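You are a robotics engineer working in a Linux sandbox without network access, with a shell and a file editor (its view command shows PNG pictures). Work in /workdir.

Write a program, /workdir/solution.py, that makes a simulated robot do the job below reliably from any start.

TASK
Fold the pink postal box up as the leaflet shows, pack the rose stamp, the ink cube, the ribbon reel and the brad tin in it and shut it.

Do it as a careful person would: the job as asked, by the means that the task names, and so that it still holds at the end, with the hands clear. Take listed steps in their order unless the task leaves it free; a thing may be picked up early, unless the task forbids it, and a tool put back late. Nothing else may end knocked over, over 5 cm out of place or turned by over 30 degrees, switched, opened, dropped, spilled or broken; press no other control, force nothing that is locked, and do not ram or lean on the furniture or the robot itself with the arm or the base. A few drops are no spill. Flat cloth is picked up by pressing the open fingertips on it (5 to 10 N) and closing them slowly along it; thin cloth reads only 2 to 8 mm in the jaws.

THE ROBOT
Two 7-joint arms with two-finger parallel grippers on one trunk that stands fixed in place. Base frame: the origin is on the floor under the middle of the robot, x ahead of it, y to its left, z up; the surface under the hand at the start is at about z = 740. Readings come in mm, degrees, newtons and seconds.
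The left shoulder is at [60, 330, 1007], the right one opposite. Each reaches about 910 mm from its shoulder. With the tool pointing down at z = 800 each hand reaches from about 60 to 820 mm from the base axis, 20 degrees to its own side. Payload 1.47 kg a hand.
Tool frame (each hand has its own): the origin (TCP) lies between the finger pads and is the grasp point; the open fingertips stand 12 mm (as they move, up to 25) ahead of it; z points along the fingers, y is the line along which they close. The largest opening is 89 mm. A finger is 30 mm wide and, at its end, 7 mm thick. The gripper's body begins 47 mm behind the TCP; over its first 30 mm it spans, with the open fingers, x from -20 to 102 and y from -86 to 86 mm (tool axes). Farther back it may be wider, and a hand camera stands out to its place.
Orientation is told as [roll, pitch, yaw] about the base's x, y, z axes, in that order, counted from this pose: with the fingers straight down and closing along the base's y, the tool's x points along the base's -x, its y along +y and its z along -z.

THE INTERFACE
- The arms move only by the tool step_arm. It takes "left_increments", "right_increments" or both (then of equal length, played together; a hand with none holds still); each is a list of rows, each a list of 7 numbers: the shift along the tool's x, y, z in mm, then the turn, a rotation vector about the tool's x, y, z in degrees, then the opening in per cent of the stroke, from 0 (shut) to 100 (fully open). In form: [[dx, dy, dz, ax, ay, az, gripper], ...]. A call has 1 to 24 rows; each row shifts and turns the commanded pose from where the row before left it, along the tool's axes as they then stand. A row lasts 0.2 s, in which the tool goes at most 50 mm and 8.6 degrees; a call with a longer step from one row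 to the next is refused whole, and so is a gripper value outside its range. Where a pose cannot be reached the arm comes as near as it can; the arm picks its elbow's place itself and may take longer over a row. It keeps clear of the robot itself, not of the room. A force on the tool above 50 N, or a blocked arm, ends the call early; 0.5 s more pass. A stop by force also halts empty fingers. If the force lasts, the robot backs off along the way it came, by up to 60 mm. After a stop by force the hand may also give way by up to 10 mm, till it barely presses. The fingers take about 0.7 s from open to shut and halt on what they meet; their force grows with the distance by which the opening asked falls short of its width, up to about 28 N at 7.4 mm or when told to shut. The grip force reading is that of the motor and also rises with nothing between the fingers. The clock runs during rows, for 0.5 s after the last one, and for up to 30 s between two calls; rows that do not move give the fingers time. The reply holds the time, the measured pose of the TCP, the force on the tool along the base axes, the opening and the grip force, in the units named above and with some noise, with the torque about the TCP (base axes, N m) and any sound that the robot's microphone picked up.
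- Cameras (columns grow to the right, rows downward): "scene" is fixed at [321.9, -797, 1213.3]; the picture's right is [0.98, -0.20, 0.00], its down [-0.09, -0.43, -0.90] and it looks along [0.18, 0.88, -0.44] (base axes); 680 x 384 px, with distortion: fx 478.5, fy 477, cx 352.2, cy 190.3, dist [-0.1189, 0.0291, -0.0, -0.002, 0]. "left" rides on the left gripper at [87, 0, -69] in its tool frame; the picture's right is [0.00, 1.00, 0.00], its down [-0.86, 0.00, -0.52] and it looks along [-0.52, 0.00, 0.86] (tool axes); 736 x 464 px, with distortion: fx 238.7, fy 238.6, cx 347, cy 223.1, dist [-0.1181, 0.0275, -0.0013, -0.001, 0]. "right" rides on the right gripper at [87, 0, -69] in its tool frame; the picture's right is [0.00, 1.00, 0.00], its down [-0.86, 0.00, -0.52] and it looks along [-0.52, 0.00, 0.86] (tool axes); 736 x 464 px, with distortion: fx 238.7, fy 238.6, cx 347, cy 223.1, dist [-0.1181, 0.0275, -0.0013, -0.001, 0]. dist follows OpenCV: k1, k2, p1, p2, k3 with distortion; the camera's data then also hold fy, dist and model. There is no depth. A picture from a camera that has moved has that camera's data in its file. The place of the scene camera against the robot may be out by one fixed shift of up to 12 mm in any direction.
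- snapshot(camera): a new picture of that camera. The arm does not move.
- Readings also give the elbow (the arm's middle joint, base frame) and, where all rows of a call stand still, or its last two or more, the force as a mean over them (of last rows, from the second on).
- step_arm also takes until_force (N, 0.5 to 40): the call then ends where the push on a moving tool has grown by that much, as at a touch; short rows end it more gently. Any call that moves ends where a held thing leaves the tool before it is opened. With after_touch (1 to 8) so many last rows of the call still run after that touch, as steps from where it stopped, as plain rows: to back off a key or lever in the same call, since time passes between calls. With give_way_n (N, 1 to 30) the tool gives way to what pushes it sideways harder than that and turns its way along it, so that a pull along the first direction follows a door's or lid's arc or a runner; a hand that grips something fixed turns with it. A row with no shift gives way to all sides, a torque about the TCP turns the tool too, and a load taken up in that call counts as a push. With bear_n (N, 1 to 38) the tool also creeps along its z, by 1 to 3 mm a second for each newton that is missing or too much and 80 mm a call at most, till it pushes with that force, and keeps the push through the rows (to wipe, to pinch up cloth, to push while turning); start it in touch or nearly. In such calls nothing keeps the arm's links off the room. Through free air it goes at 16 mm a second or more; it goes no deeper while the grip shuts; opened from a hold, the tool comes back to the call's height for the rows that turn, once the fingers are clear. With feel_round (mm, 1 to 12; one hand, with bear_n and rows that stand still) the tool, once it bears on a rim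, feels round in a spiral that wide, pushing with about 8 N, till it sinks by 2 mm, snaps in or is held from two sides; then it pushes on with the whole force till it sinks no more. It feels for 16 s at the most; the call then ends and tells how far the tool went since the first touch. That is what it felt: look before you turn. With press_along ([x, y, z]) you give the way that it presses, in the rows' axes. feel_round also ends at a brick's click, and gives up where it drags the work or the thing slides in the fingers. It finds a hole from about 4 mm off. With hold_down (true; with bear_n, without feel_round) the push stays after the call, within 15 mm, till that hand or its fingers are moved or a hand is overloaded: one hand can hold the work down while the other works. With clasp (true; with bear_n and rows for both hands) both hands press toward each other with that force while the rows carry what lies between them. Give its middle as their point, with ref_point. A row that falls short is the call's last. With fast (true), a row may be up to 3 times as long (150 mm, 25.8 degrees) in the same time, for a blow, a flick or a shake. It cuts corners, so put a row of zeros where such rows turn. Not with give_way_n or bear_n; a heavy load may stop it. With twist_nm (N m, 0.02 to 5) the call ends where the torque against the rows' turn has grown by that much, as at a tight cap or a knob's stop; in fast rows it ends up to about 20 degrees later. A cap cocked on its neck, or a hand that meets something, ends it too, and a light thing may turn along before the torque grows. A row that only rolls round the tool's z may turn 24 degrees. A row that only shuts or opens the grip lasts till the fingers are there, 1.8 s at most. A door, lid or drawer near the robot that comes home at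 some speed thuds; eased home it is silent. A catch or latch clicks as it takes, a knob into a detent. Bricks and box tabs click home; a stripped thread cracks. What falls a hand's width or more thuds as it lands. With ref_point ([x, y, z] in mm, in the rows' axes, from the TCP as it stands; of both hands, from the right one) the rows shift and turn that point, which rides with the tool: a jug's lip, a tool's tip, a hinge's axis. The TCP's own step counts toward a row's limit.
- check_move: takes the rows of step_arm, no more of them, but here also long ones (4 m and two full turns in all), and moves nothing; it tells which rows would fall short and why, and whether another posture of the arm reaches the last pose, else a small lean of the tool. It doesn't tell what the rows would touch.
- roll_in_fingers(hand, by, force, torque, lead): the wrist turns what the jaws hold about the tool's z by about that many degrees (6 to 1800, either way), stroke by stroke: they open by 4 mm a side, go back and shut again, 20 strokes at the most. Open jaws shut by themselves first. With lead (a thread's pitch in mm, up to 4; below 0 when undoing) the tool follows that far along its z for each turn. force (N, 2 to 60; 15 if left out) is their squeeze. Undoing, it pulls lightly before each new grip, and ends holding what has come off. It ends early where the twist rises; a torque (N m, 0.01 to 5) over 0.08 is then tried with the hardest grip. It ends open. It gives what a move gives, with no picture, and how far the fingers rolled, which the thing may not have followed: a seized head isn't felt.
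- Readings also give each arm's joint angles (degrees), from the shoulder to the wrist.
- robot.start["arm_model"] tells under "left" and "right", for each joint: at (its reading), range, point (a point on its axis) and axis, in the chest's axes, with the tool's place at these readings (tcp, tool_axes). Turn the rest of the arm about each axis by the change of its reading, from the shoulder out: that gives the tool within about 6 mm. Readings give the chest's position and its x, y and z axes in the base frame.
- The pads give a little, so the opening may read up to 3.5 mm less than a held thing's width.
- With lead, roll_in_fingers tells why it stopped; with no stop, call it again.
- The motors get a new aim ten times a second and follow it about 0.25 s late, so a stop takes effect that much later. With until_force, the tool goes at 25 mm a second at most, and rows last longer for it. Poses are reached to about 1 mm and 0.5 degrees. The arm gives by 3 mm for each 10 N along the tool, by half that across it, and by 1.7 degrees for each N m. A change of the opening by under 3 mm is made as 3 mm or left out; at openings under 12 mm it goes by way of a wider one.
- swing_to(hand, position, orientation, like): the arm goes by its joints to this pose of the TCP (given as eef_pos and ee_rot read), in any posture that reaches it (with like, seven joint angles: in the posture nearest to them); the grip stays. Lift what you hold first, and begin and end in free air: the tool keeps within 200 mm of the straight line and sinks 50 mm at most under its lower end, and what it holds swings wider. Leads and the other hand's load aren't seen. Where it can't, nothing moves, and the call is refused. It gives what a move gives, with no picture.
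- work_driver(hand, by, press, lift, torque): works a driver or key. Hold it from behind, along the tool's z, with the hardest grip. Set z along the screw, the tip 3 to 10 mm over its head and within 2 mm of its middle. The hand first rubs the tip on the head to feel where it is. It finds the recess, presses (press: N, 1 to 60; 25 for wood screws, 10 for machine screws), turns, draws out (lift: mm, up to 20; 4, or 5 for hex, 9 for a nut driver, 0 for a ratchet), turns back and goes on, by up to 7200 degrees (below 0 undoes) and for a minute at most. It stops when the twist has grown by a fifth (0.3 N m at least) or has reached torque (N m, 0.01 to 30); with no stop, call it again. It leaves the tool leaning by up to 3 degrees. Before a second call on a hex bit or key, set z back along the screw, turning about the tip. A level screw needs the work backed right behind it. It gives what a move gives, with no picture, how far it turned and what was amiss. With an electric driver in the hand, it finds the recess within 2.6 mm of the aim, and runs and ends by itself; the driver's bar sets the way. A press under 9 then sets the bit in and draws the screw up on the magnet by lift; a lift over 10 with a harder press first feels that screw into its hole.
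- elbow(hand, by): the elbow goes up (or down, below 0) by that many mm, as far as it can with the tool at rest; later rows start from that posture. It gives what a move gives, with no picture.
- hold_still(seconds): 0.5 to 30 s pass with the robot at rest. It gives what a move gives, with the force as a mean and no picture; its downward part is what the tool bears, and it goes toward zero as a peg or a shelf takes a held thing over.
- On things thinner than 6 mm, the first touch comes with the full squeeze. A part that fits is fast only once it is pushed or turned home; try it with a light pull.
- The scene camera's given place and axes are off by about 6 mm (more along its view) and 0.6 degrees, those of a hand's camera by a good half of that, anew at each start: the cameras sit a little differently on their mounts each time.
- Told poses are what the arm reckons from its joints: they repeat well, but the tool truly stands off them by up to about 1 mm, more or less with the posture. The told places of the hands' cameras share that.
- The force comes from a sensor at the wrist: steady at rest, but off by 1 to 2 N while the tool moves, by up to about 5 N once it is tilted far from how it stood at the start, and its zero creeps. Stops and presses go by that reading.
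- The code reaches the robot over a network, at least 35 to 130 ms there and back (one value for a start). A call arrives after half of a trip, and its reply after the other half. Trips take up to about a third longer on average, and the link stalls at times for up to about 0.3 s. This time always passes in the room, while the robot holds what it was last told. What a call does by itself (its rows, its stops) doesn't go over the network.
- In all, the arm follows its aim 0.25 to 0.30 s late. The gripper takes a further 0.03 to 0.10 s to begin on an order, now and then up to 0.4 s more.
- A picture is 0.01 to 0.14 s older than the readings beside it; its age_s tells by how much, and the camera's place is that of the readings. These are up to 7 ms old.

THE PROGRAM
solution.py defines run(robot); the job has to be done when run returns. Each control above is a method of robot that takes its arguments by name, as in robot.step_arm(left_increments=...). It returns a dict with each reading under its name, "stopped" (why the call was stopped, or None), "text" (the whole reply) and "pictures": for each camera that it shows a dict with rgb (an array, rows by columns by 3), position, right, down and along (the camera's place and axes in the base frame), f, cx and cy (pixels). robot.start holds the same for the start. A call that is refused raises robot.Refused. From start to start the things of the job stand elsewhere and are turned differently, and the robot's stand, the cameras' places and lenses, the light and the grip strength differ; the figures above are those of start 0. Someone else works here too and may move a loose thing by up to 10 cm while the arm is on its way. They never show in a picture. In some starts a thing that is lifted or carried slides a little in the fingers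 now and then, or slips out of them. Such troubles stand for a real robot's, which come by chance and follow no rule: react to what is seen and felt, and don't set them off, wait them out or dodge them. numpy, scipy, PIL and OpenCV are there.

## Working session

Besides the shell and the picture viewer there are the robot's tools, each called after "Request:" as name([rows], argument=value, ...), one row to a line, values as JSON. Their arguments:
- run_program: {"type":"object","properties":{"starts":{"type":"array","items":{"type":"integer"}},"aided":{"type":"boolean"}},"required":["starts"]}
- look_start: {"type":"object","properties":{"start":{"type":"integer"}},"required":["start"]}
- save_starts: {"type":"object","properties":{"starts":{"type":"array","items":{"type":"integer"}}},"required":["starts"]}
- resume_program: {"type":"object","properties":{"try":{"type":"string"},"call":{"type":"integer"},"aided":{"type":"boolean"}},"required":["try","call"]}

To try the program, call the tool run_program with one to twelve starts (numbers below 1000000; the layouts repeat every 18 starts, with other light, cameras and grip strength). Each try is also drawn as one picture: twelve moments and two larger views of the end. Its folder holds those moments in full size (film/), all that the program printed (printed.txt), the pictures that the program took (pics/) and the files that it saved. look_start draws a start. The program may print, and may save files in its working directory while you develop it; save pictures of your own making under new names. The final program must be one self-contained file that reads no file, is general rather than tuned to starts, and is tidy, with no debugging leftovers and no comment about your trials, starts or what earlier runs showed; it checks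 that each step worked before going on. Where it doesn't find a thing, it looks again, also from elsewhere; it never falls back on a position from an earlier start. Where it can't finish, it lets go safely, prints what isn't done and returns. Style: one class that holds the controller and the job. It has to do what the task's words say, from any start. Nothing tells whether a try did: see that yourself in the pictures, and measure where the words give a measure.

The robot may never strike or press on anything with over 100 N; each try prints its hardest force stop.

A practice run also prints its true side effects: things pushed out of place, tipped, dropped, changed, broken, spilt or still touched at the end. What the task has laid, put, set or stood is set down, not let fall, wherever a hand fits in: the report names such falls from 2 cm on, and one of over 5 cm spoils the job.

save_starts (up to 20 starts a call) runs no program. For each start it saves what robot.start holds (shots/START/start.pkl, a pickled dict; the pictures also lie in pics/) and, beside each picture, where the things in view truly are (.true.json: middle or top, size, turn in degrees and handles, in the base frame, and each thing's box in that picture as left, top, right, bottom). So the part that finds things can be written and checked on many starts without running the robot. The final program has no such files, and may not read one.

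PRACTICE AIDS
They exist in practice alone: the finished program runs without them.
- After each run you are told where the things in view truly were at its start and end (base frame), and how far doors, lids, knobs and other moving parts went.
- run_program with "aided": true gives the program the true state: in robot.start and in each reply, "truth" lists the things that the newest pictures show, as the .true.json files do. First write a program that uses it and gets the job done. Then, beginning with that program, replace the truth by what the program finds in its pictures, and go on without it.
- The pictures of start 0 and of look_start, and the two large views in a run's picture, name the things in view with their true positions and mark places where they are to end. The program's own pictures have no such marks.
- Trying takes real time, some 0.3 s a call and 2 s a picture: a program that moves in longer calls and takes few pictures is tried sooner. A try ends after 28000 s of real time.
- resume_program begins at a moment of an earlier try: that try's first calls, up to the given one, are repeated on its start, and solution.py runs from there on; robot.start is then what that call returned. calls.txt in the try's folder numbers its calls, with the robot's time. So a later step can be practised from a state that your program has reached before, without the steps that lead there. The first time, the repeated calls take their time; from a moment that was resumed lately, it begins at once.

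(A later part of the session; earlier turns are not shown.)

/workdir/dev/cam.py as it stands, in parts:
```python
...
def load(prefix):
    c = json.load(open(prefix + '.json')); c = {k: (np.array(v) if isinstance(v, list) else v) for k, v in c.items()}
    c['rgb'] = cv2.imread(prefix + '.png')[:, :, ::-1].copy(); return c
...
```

Request:
run_program(starts=[20,21,27,28,31,34], aided=true)

```text
start 20: the program ran to its end; ended at 11 s after 12 calls; force stops 0; side effects: none; picture: runs/060_start20/film.png
truly, at the start (base frame, mm): pink postal box middle [513.0, 88.0, 741.0], turned 131.0 degrees; rose stamp middle [665.0, -80.0, 750.0], turned -15.0 degrees; pink postal box inside top [511.0, 87.0, 743.0], turned 131.0 degrees; ink cube middle [741.0, -27.0, 750.0], turned 69.0 degrees; ribbon reel middle [673.0, -290.0, 750.0], turned 68.0 degrees; brad tin middle [750.0, -93.0, 750.0], turned -173.0 degrees; pink postal box right side middle [442.0, 169.0, 741.0], turned to 0.0 degrees (shut 90.0, open 0.0); pink postal box front wall middle [593.0, 159.0, 741.0], turned to -0.0 degrees (shut 90.0, open 0.0); pink postal box back wall middle [432.0, 18.0, 741.0], turned to -0.0 degrees (shut 90.0, open 0.0); pink postal box right front ear middle [523.0, 240.0, 741.0], turned to -0.0 degrees (shut 90.0, open 0.0); pink postal box right back ear middle [362.0, 99.0, 741.0], turned to 0.0 degrees (shut 90.0, open 0.0); pink postal box left lid wing middle [416.0, -124.0, 741.0], turned to 0.0 degrees (shut 90.0, open 0.0); pink postal box wall top middle [615.0, 178.0, 741.0], turned to 0.0 degrees (shut 90.0, open 0.0); pink postal box left side middle [583.0, 8.0, 741.0], turned to -0.0 degrees (shut 90.0, open 0.0); pink postal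 box inner wall middle [637.0, 197.0, 741.0], turned to 0.0 degrees (shut 90.0, open 0.0); pink postal box left front ear middle [664.0, 78.0, 741.0], turned to -0.0 degrees (shut 90.0, open 0.0)
truly, at the end (base frame, mm): pink postal box middle [513.0, 88.0, 741.0], turned 131.0 degrees; rose stamp middle [665.0, -80.0, 750.0], turned -15.0 degrees; pink postal box inside top [511.0, 87.0, 743.0], turned 131.0 degrees; ink cube middle [741.0, -27.0, 750.0], turned 69.0 degrees; ribbon reel middle [673.0, -290.0, 750.0], turned 68.0 degrees; brad tin middle [750.0, -93.0, 750.0], turned -173.0 degrees; pink postal box left lid wing middle [416.0, -124.0, 741.0], turned to 0.0 degrees (shut 90.0, open 0.0); pink postal box right side middle [442.0, 169.0, 741.0], turned to 0.0 degrees (shut 90.0, open 0.0); pink postal box right back ear middle [362.0, 99.0, 741.0], turned to 0.0 degrees (shut 90.0, open 0.0); pink postal box left back ear middle [502.0, -62.0, 741.0], turned to 0.0 degrees (shut 90.0, open 0.0); pink postal box back wall middle [432.0, 18.0, 741.0], turned to -0.0 degrees (shut 90.0, open 0.0); pink postal box lid middle [355.0, -49.0, 741.0], turned to -0.0 degrees (shut 90.0, open 0.0); pink postal box right front ear middle [523.0, 240.0, 741.0], turned to -0.0 degrees (shut 90.0, open 0.0); pink postal box lid flap middle [281.0, -113.0, 741.0], turned to -0.0 degrees (shut 90.0, open 0.0); pink postal box front wall middle [593.0, 159.0, 741.0], turned to -0.0 degrees (shut 90.0, open 0.0); pink postal box right lid wing middle [289.0, 22.0, 741.0], turned to 0.0 degrees (shut 90.0, open 0.0)
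truly, parts that move: pink postal box right side turns from 90 (shut) to 0 (open) degrees: 0 at the start, 0 to 0 on the way, 0 at the end; pink postal box front wall turns from 90 (shut) to 0 (open) degrees: -0 at the start, -0 to -0 on the way, -0 at the end; pink postal box back wall turns from 90 (shut) to 0 (open) degrees: -0 at the start, -0 to -0 on the way, -0 at the end; pink postal box right front ear turns from 90 (shut) to 0 (open) degrees: -0 at the start, -0 to -0 on the way, -0 at the end; pink postal box right back ear turns from 90 (shut) to 0 (open) degrees: 0 at the start, 0 to 0 on the way, 0 at the end; pink postal box left lid wing turns from 90 (shut) to 0 (open) degrees: 0 at the start, 0 to 0 on the way, 0 at the end; pink postal box wall top turns from 90 (shut) to 0 (open) degrees: 0 at the start, 0 to 0 on the way, 0 at the end; pink postal box left side turns from 90 (shut) to 0 (open) degrees: -0 at the start, -0 to -0 on the way, -0 at the end
[21.4, -22.1, 3.6, 122.7, 1.4, 79.1, -155.4] [81.3, -32.2, -42.1, 121.6, -21.1, 84.0, -133.6]
[9.0, -8.9, 9.2, 115.3, 1.3, 73.5, -72.4] [65.2, -12.2, -42.1, 115.1, -8.6, 74.4, -63.9]
[11.3, 12.6, 9.4, 90.4, -2.3, 77.3, 20.9] [60.0, 17.3, -48.1, 90.1, 12.8, 78.5, 10.8]
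[15.9, -3.8, 14.1, 126.6, 0.9, 57.2, 29.3] [72.5, -5.0, -41.6, 126.7, -4.2, 57.2, 33.4]

start 21: the program ran to its end; ended at 11 s after 12 calls; force stops 0; side effects: none; picture: runs/060_start21/film.png
truly, at the start (base frame, mm): pink postal box middle [470.0, -68.0, 741.0], turned 4.0 degrees; rose stamp middle [642.0, 53.0, 750.0], turned -157.0 degrees; pink postal box inside top [470.0, -66.0, 743.0], turned 4.0 degrees; ink cube middle [654.0, -149.0, 750.0], turned 173.0 degrees; ribbon reel middle [643.0, -89.0, 750.0], turned 174.0 degrees; brad tin middle [644.0, -270.0, 750.0], turned -132.0 degrees; pink postal box lid middle [455.0, 141.0, 741.0], turned to 0.0 degrees (shut 90.0, open 0.0); pink postal box back wall middle [462.0, 39.0, 741.0], turned to -0.0 degrees (shut 90.0, open 0.0); pink postal box left lid wing middle [358.0, 137.0, 741.0], turned to 0.0 degrees (shut 90.0, open 0.0); pink postal box right lid wing middle [551.0, 151.0, 741.0], turned to 0.0 degrees (shut 90.0, open 0.0); pink postal box left back ear middle [356.0, 30.0, 741.0], turned to 0.0 degrees (shut 90.0, open 0.0); pink postal box right back ear middle [569.0, 47.0, 741.0], turned to 0.0 degrees (shut 90.0, open 0.0); pink postal box inner wall middle [483.0, -232.0, 741.0], turned to 0.0 degrees (shut 90.0, open 0.0); pink postal box lid flap middle [447.0, 238.0, 741.0], turned to 0.0 degrees (shut 90.0, open 0.0); pink postal box wall top middle [481.0, -204.0, 741.0], turned to -0.0 degrees (shut 90.0, open 0.0); pink postal box front wall middle [479.0, -175.0, 741.0], turned to -0.0 degrees (shut 90.0, open 0.0)
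truly, at the end (base frame, mm): pink postal box middle [470.0, -68.0, 741.0], turned 4.0 degrees; rose stamp middle [642.0, 53.0, 750.0], turned -157.0 degrees; pink postal box inside top [470.0, -66.0, 743.0], turned 4.0 degrees; ink cube middle [654.0, -149.0, 750.0], turned 173.0 degrees; ribbon reel middle [643.0, -89.0, 750.0], turned 174.0 degrees; brad tin middle [644.0, -270.0, 750.0], turned -132.0 degrees; pink postal box lid middle [455.0, 141.0, 741.0], turned to 0.0 degrees (shut 90.0, open 0.0); pink postal box back wall middle [462.0, 39.0, 741.0], turned to -0.0 degrees (shut 90.0, open 0.0); pink postal box front wall middle [479.0, -175.0, 741.0], turned to -0.0 degrees (shut 90.0, open 0.0); pink postal box left side middle [364.0, -76.0, 741.0], turned to -0.0 degrees (shut 90.0, open 0.0); pink postal box left lid wing middle [358.0, 137.0, 741.0], turned to 0.0 degrees (shut 90.0, open 0.0); pink postal box left front ear middle [372.0, -183.0, 741.0], turned to -0.0 degrees (shut 90.0, open 0.0); pink postal box wall top middle [481.0, -204.0, 741.0], turned to -0.0 degrees (shut 90.0, open 0.0); pink postal box left back ear middle [356.0, 30.0, 741.0], turned to 0.0 degrees (shut 90.0, open 0.0); pink postal box right lid wing middle [551.0, 151.0, 741.0], turned to 0.0 degrees (shut 90.0, open 0.0); pink postal box lid flap middle [447.0, 238.0, 741.0], turned to 0.0 degrees (shut 90.0, open 0.0)
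truly, parts that move: pink postal box lid turns from 90 (shut) to 0 (open) degrees: 0 at the start, 0 to 0 on the way, 0 at the end; pink postal box back wall turns from 90 (shut) to 0 (open) degrees: -0 at the start, -0 to -0 on the way, -0 at the end; pink postal box left lid wing turns from 90 (shut) to 0 (open) degrees: 0 at the start, 0 to 0 on the way, 0 at the end; pink postal box right lid wing turns from 90 (shut) to 0 (open) degrees: 0 at the start, 0 to 0 on the way, 0 at the end; pink postal box left back ear turns from 90 (shut) to 0 (open) degrees: 0 at the start, 0 to 0 on the way, 0 at the end; pink postal box right back ear turns from 90 (shut) to 0 (open) degrees: 0 at the start, 0 to 0 on the way, 0 at the end; pink postal box inner wall turns from 90 (shut) to 0 (open) degrees: 0 at the start, 0 to 0 on the way, 0 at the end; pink postal box lid flap turns from 90 (shut) to 0 (open) degrees: 0 at the start, 0 to 0 on the way, 0 at the end
[25.9, -21.9, 0.1, 122.6, 0.0, 79.2, -154.1] [77.4, -30.6, -39.5, 121.9, -19.2, 82.8, -135.4]
[13.2, -8.8, 5.2, 115.2, 0.9, 73.7, -72.0] [59.8, -11.2, -37.6, 115.1, -7.0, 74.1, -65.3]
[14.7, 12.5, 5.5, 90.3, -1.2, 77.4, 20.3] [57.1, 16.4, -44.4, 90.1, 11.6, 78.3, 11.5]
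[19.6, -3.6, 10.3, 126.5, 0.8, 57.2, 29.4] [68.5, -4.6, -37.6, 126.6, -3.4, 57.2, 32.6]

start 27: the program ran to its end; ended at 10 s after 12 calls; force stops 0; side effects: none; picture: runs/060_start27/film.png
truly, at the start (base frame, mm): pink postal box middle [536.0, -225.0, 741.0], turned 162.0 degrees; rose stamp middle [497.0, 16.0, 750.0], turned -9.0 degrees; pink postal box inside top [535.0, -227.0, 743.0], turned 162.0 degrees; ink cube middle [700.0, 32.0, 750.0], turned 23.0 degrees; ribbon reel middle [712.0, -56.0, 750.0], turned 144.0 degrees; brad tin middle [767.0, -320.0, 750.0], turned 82.0 degrees; pink postal box right back ear middle [401.0, -295.0, 741.0], turned to 0.0 degrees (shut 90.0, open 0.0); pink postal box right side middle [433.0, -193.0, 741.0], turned to -0.0 degrees (shut 90.0, open 0.0); pink postal box back wall middle [503.0, -328.0, 741.0], turned to -0.0 degrees (shut 90.0, open 0.0); pink postal box right lid wing middle [379.0, -398.0, 741.0], turned to 0.0 degrees (shut 90.0, open 0.0); pink postal box right front ear middle [466.0, -90.0, 741.0], turned to -0.0 degrees (shut 90.0, open 0.0); pink postal box lid middle [472.0, -425.0, 741.0], turned to -0.0 degrees (shut 90.0, open 0.0); pink postal box inner wall middle [586.0, -69.0, 741.0], turned to -0.0 degrees (shut 90.0, open 0.0); pink postal box left back ear middle [605.0, -360.0, 741.0], turned to 0.0 degrees (shut 90.0, open 0.0); pink postal box front wall middle [568.0, -123.0, 741.0], turned to -0.0 degrees (shut 90.0, open 0.0); pink postal box left side middle [638.0, -258.0, 741.0], turned to -0.0 degrees (shut 90.0, open 0.0)
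truly, at the end (base frame, mm): pink postal box middle [536.0, -225.0, 741.0], turned 162.0 degrees; rose stamp middle [497.0, 16.0, 750.0], turned -9.0 degrees; pink postal box inside top [535.0, -227.0, 743.0], turned 162.0 degrees; ink cube middle [700.0, 32.0, 750.0], turned 23.0 degrees; ribbon reel middle [712.0, -56.0, 750.0], turned 144.0 degrees; brad tin middle [767.0, -320.0, 750.0], turned 82.0 degrees; pink postal box right front ear middle [466.0, -90.0, 741.0], turned to -0.0 degrees (shut 90.0, open 0.0); pink postal box right side middle [433.0, -193.0, 741.0], turned to -0.0 degrees (shut 90.0, open 0.0); pink postal box front wall middle [568.0, -123.0, 741.0], turned to -0.0 degrees (shut 90.0, open 0.0); pink postal box wall top middle [577.0, -96.0, 741.0], turned to -0.0 degrees (shut 90.0, open 0.0); pink postal box inner wall middle [586.0, -69.0, 741.0], turned to -0.0 degrees (shut 90.0, open 0.0); pink postal box right back ear middle [401.0, -295.0, 741.0], turned to 0.0 degrees (shut 90.0, open 0.0); pink postal box back wall middle [503.0, -328.0, 741.0], turned to -0.0 degrees (shut 90.0, open 0.0); pink postal box left front ear middle [670.0, -156.0, 741.0], turned to -0.0 degrees (shut 90.0, open 0.0); pink postal box left side middle [638.0, -258.0, 741.0], turned to -0.0 degrees (shut 90.0, open 0.0); feed table middle [554.0, 380.0, 765.0], turned -90.0 degrees
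truly, parts that move: pink postal box right back ear turns from 90 (shut) to 0 (open) degrees: 0 at the start, 0 to 0 on the way, 0 at the end; pink postal box right side turns from 90 (shut) to 0 (open) degrees: -0 at the start, -0 to -0 on the way, -0 at the end; pink postal box back wall turns from 90 (shut) to 0 (open) degrees: -0 at the start, -0 to -0 on the way, -0 at the end; pink postal box right lid wing turns from 90 (shut) to 0 (open) degrees: 0 at the start, 0 to 0 on the way, 0 at the end; pink postal box right front ear turns from 90 (shut) to 0 (open) degrees: -0 at the start, -0 to -0 on the way, -0 at the end; pink postal box lid turns from 90 (shut) to 0 (open) degrees: -0 at the start, -0 to -0 on the way, -0 at the end; pink postal box inner wall turns from 90 (shut) to 0 (open) degrees: -0 at the start, -0 to -0 on the way, -0 at the end; pink postal box left back ear turns from 90 (shut) to 0 (open) degrees: 0 at the start, 0 to 0 on the way, 0 at the end
[30.7, -22.0, -4.0, 122.7, -1.6, 79.2, -152.8] [94.0, -39.5, -48.8, 120.7, -28.6, 88.2, -126.3]
[17.9, -8.6, 0.9, 115.1, 0.1, 73.7, -71.2] [79.7, -15.8, -54.3, 114.7, -13.1, 75.3, -60.0]
[18.6, 12.6, 1.0, 90.1, -0.3, 77.5, 19.5] [68.6, 21.5, -60.3, 89.7, 19.0, 80.1, 6.5]
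[23.8, -3.5, 6.2, 126.5, 0.4, 57.2, 29.6] [92.6, -7.9, -60.9, 126.6, -8.0, 57.6, 36.3]

start 28: the program ran to its end; ended at 10 s after 12 calls; force stops 0; side effects: none; picture: runs/060_start28/film.png
truly, at the start (base frame, mm): pink postal box middle [385.0, -8.0, 741.0], turned 162.0 degrees; rose stamp middle [630.0, 85.0, 750.0], turned 173.0 degrees; pink postal box inside top [385.0, -9.0, 743.0], turned 162.0 degrees; ink cube middle [618.0, 10.0, 750.0], turned 97.0 degrees; ribbon reel middle [620.0, -51.0, 750.0], turned -3.0 degrees; brad tin middle [607.0, -281.0, 750.0], turned -19.0 degrees; pink postal box wall top middle [428.0, 122.0, 741.0], turned to -0.0 degrees (shut 90.0, open 0.0); pink postal box inner wall middle [437.0, 149.0, 741.0], turned to -0.0 degrees (shut 90.0, open 0.0); pink postal box front wall middle [419.0, 94.0, 741.0], turned to -0.0 degrees (shut 90.0, open 0.0); pink postal box left front ear middle [521.0, 61.0, 741.0], turned to -0.0 degrees (shut 90.0, open 0.0); pink postal box right front ear middle [317.0, 128.0, 741.0], turned to -0.0 degrees (shut 90.0, open 0.0); pink postal box left lid wing middle [411.0, -240.0, 741.0], turned to 0.0 degrees (shut 90.0, open 0.0); pink postal box left side middle [487.0, -41.0, 741.0], turned to -0.0 degrees (shut 90.0, open 0.0); pink postal box left back ear middle [454.0, -142.0, 741.0], turned to 0.0 degrees (shut 90.0, open 0.0); pink postal box right side middle [284.0, 26.0, 741.0], turned to -0.0 degrees (shut 90.0, open 0.0); pink postal box lid middle [320.0, -206.0, 741.0], turned to -0.0 degrees (shut 90.0, open 0.0)
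truly, at the end (base frame, mm): pink postal box middle [385.0, -8.0, 741.0], turned 162.0 degrees; rose stamp middle [630.0, 85.0, 750.0], turned 173.0 degrees; pink postal box inside top [385.0, -9.0, 743.0], turned 162.0 degrees; ink cube middle [618.0, 10.0, 750.0], turned 97.0 degrees; ribbon reel middle [620.0, -51.0, 750.0], turned -3.0 degrees; brad tin middle [607.0, -281.0, 750.0], turned -19.0 degrees; pink postal box wall top middle [428.0, 122.0, 741.0], turned to -0.0 degrees (shut 90.0, open 0.0); pink postal box front wall middle [419.0, 94.0, 741.0], turned to -0.0 degrees (shut 90.0, open 0.0); pink postal box left back ear middle [454.0, -142.0, 741.0], turned to 0.0 degrees (shut 90.0, open 0.0); pink postal box inner wall middle [437.0, 149.0, 741.0], turned to -0.0 degrees (shut 90.0, open 0.0); pink postal box left side middle [487.0, -41.0, 741.0], turned to -0.0 degrees (shut 90.0, open 0.0); pink postal box back wall middle [352.0, -109.0, 741.0], turned to -0.0 degrees (shut 90.0, open 0.0); pink postal box left front ear middle [521.0, 61.0, 741.0], turned to -0.0 degrees (shut 90.0, open 0.0); pink postal box right front ear middle [317.0, 128.0, 741.0], turned to -0.0 degrees (shut 90.0, open 0.0); pink postal box left lid wing middle [411.0, -240.0, 741.0], turned to 0.0 degrees (shut 90.0, open 0.0); pink postal box lid middle [320.0, -206.0, 741.0], turned to -0.0 degrees (shut 90.0, open 0.0)
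truly, parts that move: pink postal box wall top turns from 90 (shut) to 0 (open) degrees: -0 at the start, -0 to -0 on the way, -0 at the end; pink postal box inner wall turns from 90 (shut) to 0 (open) degrees: -0 at the start, -0 to -0 on the way, -0 at the end; pink postal box front wall turns from 90 (shut) to 0 (open) degrees: -0 at the start, -0 to -0 on the way, -0 at the end; pink postal box left front ear turns from 90 (shut) to 0 (open) degrees: -0 at the start, -0 to -0 on the way, -0 at the end; pink postal box right front ear turns from 90 (shut) to 0 (open) degrees: -0 at the start, -0 to -0 on the way, -0 at the end; pink postal box left lid wing turns from 90 (shut) to 0 (open) degrees: 0 at the start, 0 to 0 on the way, 0 at the end; pink postal box left side turns from 90 (shut) to 0 (open) degrees: -0 at the start, -0 to -0 on the way, -0 at the end; pink postal box left back ear turns from 90 (shut) to 0 (open) degrees: 0 at the start, 0 to 0 on the way, 0 at the end
[39.6, -22.4, -11.2, 122.6, -4.2, 79.4, -150.0] [-91.1, 36.0, 133.6, 121.0, -25.2, 86.2, -129.5]
[26.3, -8.9, -6.9, 115.4, -1.1, 73.5, -70.1] [-105.7, 14.8, 130.2, 115.4, -11.7, 74.4, -61.2]
[25.6, 12.4, -7.0, 90.5, 1.3, 77.2, 18.7] [-114.2, -19.7, 124.1, 90.0, 16.3, 79.2, 8.5]
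[31.6, -3.7, -1.4, 126.8, -0.4, 57.0, 30.5] [-95.0, 6.3, 126.4, 126.7, -6.2, 57.3, 35.0]

start 31: the program ran to its end; ended at 10 s after 12 calls; force stops 0; side effects: none; picture: runs/060_start31/film.png
truly, at the start (base frame, mm): pink postal box middle [378.0, 16.0, 741.0], turned 165.0 degrees; rose stamp middle [567.0, 213.0, 750.0], turned -48.0 degrees; pink postal box inside top [378.0, 14.0, 743.0], turned 165.0 degrees; ink cube middle [574.0, -80.0, 750.0], turned -49.0 degrees; ribbon reel middle [499.0, -181.0, 750.0], turned 108.0 degrees; brad tin middle [517.0, -307.0, 750.0], turned 70.0 degrees; pink postal box inner wall middle [422.0, 174.0, 741.0], turned to -0.0 degrees (shut 90.0, open 0.0); pink postal box wall top middle [415.0, 147.0, 741.0], turned to -0.0 degrees (shut 90.0, open 0.0); pink postal box front wall middle [407.0, 119.0, 741.0], turned to -0.0 degrees (shut 90.0, open 0.0); pink postal box left front ear middle [510.0, 91.0, 741.0], turned to -0.0 degrees (shut 90.0, open 0.0); pink postal box left lid wing middle [415.0, -215.0, 741.0], turned to 0.0 degrees (shut 90.0, open 0.0); pink postal box right front ear middle [304.0, 148.0, 741.0], turned to -0.0 degrees (shut 90.0, open 0.0); feed table middle [404.0, 380.0, 765.0], turned -90.0 degrees; pink postal box left back ear middle [453.0, -116.0, 741.0], turned to 0.0 degrees (shut 90.0, open 0.0); pink postal box left side middle [482.0, -13.0, 741.0], turned to -0.0 degrees (shut 90.0, open 0.0); pink postal box right side middle [275.0, 44.0, 741.0], turned to -0.0 degrees (shut 90.0, open 0.0)
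truly, at the end (base frame, mm): pink postal box middle [378.0, 16.0, 741.0], turned 165.0 degrees; rose stamp middle [567.0, 213.0, 750.0], turned -48.0 degrees; pink postal box inside top [378.0, 14.0, 743.0], turned 165.0 degrees; ink cube middle [574.0, -80.0, 750.0], turned -49.0 degrees; ribbon reel middle [499.0, -181.0, 750.0], turned 108.0 degrees; brad tin middle [517.0, -307.0, 750.0], turned 70.0 degrees; pink postal box left back ear middle [453.0, -116.0, 741.0], turned to 0.0 degrees (shut 90.0, open 0.0); pink postal box front wall middle [407.0, 119.0, 741.0], turned to -0.0 degrees (shut 90.0, open 0.0); pink postal box wall top middle [415.0, 147.0, 741.0], turned to -0.0 degrees (shut 90.0, open 0.0); pink postal box inner wall middle [422.0, 174.0, 741.0], turned to -0.0 degrees (shut 90.0, open 0.0); pink postal box left front ear middle [510.0, 91.0, 741.0], turned to -0.0 degrees (shut 90.0, open 0.0); pink postal box back wall middle [350.0, -88.0, 741.0], turned to -0.0 degrees (shut 90.0, open 0.0); pink postal box left side middle [482.0, -13.0, 741.0], turned to -0.0 degrees (shut 90.0, open 0.0); pink postal box left lid wing middle [415.0, -215.0, 741.0], turned to 0.0 degrees (shut 90.0, open 0.0); pink postal box lid middle [323.0, -186.0, 741.0], turned to 0.0 degrees (shut 90.0, open 0.0); pink postal box right front ear middle [304.0, 148.0, 741.0], turned to -0.0 degrees (shut 90.0, open 0.0)
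truly, parts that move: pink postal box inner wall turns from 90 (shut) to 0 (open) degrees: -0 at the start, -0 to -0 on the way, -0 at the end; pink postal box wall top turns from 90 (shut) to 0 (open) degrees: -0 at the start, -0 to -0 on the way, -0 at the end; pink postal box front wall turns from 90 (shut) to 0 (open) degrees: -0 at the start, -0 to -0 on the way, -0 at the end; pink postal box left front ear turns from 90 (shut) to 0 (open) degrees: -0 at the start, -0 to -0 on the way, -0 at the end; pink postal box left lid wing turns from 90 (shut) to 0 (open) degrees: 0 at the start, 0 to 0 on the way, 0 at the end; pink postal box right front ear turns from 90 (shut) to 0 (open) degrees: -0 at the start, -0 to -0 on the way, -0 at the end; pink postal box left back ear turns from 90 (shut) to 0 (open) degrees: 0 at the start, 0 to 0 on the way, 0 at the end; pink postal box left side turns from 90 (shut) to 0 (open) degrees: -0 at the start, -0 to -0 on the way, -0 at the end
[39.6, -22.4, -11.1, 122.6, -4.4, 79.5, -149.8] [70.9, -28.0, -35.4, 121.8, -15.8, 82.1, -138.7]
[26.1, -8.7, -6.7, 115.2, -1.0, 73.6, -70.4] [53.9, -10.3, -32.3, 115.0, -5.7, 74.0, -66.3]
[25.3, 12.4, -6.7, 90.6, 1.5, 77.3, 18.6] [52.3, 15.2, -38.4, 90.2, 9.5, 78.1, 12.9]
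[31.1, -3.7, -1.0, 126.6, -0.1, 57.2, 30.2] [62.0, -4.3, -31.3, 126.6, -2.7, 57.2, 32.1]

start 34: the program ran to its end; ended at 10 s after 12 calls; force stops 0; side effects: none; picture: runs/060_start34/film.png
truly, at the start (base frame, mm): pink postal box middle [466.0, -192.0, 741.0], turned -157.0 degrees; rose stamp middle [656.0, 136.0, 750.0], turned 93.0 degrees; pink postal box inside top [467.0, -194.0, 743.0], turned -157.0 degrees; ink cube middle [639.0, -13.0, 750.0], turned 67.0 degrees; ribbon reel middle [631.0, -81.0, 750.0], turned -80.0 degrees; brad tin middle [651.0, -287.0, 750.0], turned -55.0 degrees; feed table middle [454.0, 330.0, 765.0], turned -90.0 degrees; pink postal box inner wall middle [401.0, -41.0, 741.0], turned to -0.0 degrees (shut 90.0, open 0.0); pink postal box left front ear middle [522.0, -51.0, 741.0], turned to -0.0 degrees (shut 90.0, open 0.0); pink postal box wall top middle [412.0, -67.0, 741.0], turned to -0.0 degrees (shut 90.0, open 0.0); pink postal box front wall middle [423.0, -94.0, 741.0], turned to -0.0 degrees (shut 90.0, open 0.0); pink postal box right side middle [368.0, -235.0, 741.0], turned to -0.0 degrees (shut 90.0, open 0.0); pink postal box right back ear middle [410.0, -333.0, 741.0], turned to 0.0 degrees (shut 90.0, open 0.0); crank middle [349.0, 365.0, 750.0], turned 0.0 degrees; pink postal box back wall middle [509.0, -291.0, 741.0], turned to -0.0 degrees (shut 90.0, open 0.0); bridge plate middle [554.0, 360.0, 755.0], turned -90.0 degrees
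truly, at the end (base frame, mm): pink postal box middle [466.0, -192.0, 741.0], turned -157.0 degrees; rose stamp middle [656.0, 136.0, 750.0], turned 93.0 degrees; pink postal box inside top [467.0, -194.0, 743.0], turned -157.0 degrees; ink cube middle [639.0, -13.0, 750.0], turned 67.0 degrees; ribbon reel middle [631.0, -81.0, 750.0], turned -80.0 degrees; brad tin middle [651.0, -287.0, 750.0], turned -55.0 degrees; pink postal box front wall middle [423.0, -94.0, 741.0], turned to -0.0 degrees (shut 90.0, open 0.0); pink postal box wall top middle [412.0, -67.0, 741.0], turned to -0.0 degrees (shut 90.0, open 0.0); pink postal box inner wall middle [401.0, -41.0, 741.0], turned to -0.0 degrees (shut 90.0, open 0.0); pink postal box left front ear middle [522.0, -51.0, 741.0], turned to -0.0 degrees (shut 90.0, open 0.0); pink postal box right front ear middle [325.0, -136.0, 741.0], turned to -0.0 degrees (shut 90.0, open 0.0); pink postal box left side middle [564.0, -150.0, 741.0], turned to -0.0 degrees (shut 90.0, open 0.0); pink postal box right side middle [368.0, -235.0, 741.0], turned to -0.0 degrees (shut 90.0, open 0.0); pink postal box back wall middle [509.0, -291.0, 741.0], turned to -0.0 degrees (shut 90.0, open 0.0); feed table middle [454.0, 330.0, 765.0], turned -90.0 degrees; pink postal box left back ear middle [607.0, -248.0, 741.0], turned to 0.0 degrees (shut 90.0, open 0.0)
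truly, parts that move: pink postal box inner wall turns from 90 (shut) to 0 (open) degrees: -0 at the start, -0 to -0 on the way, -0 at the end; pink postal box left front ear turns from 90 (shut) to 0 (open) degrees: -0 at the start, -0 to -0 on the way, -0 at the end; pink postal box wall top turns from 90 (shut) to 0 (open) degrees: -0 at the start, -0 to -0 on the way, -0 at the end; pink postal box front wall turns from 90 (shut) to 0 (open) degrees: -0 at the start, -0 to -0 on the way, -0 at the end; pink postal box right side turns from 90 (shut) to 0 (open) degrees: -0 at the start, -0 to -0 on the way, -0 at the end; pink postal box right back ear turns from 90 (shut) to 0 (open) degrees: 0 at the start, 0 to 0 on the way, 0 at the end; pink postal box back wall turns from 90 (shut) to 0 (open) degrees: -0 at the start, -0 to -0 on the way, -0 at the end; pink postal box right front ear turns from 90 (shut) to 0 (open) degrees: -0 at the start, -0 to -0 on the way, -0 at the end
[42.2, -22.5, -13.3, 122.3, -5.2, 79.7, -149.0] [68.9, -27.3, -33.9, 121.9, -15.0, 81.8, -139.7]
[28.5, -8.8, -8.9, 115.1, -1.4, 73.7, -69.9] [52.0, -10.5, -30.5, 115.5, -5.5, 73.4, -66.3]
[27.3, 12.7, -9.0, 90.2, 2.0, 77.6, 18.0] [50.4, 14.4, -36.0, 91.0, 8.8, 77.2, 13.6]
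[33.3, -3.6, -3.1, 126.5, -0.2, 57.3, 30.3] [59.4, -4.4, -28.7, 126.9, -2.6, 56.8, 32.2]
```

```bash
cd /workdir; python3 - <<'E'
import cv2,numpy as np,pickle
vs=pickle.load(open('runs/060_start27/views.pkl','rb'))
print({k:(v if k!='rgb' else 0) for k,v in vs[0].items()})
ims=[v['rgb'][:,:,::-1] for v in vs]
cv2.imwrite('pics/t2.png',np.vstack([np.hstack(ims[i:i+2]) for i in (0,2,4,6)]))
E
```

```text
{'position': array([ 302.9,  170.5, 1133.5]), 'right': array([ 0.0019,  1.    , -0.001 ]), 'down': array([ 0.8545, -0.0011,  0.5196]), 'along': array([ 0.5196, -0.0019, -0.8545]), 'f': 238.7, 'cx': 347.0, 'cy': 223.1, 'fy': 238.6, 'dist': array([-0.1181,  0.0275, -0.0013, -0.001 ,  0.    ]), 'model': 'radial', 'age_s': 0.039, 'rgb': 0, 'hand': 'left'}
```

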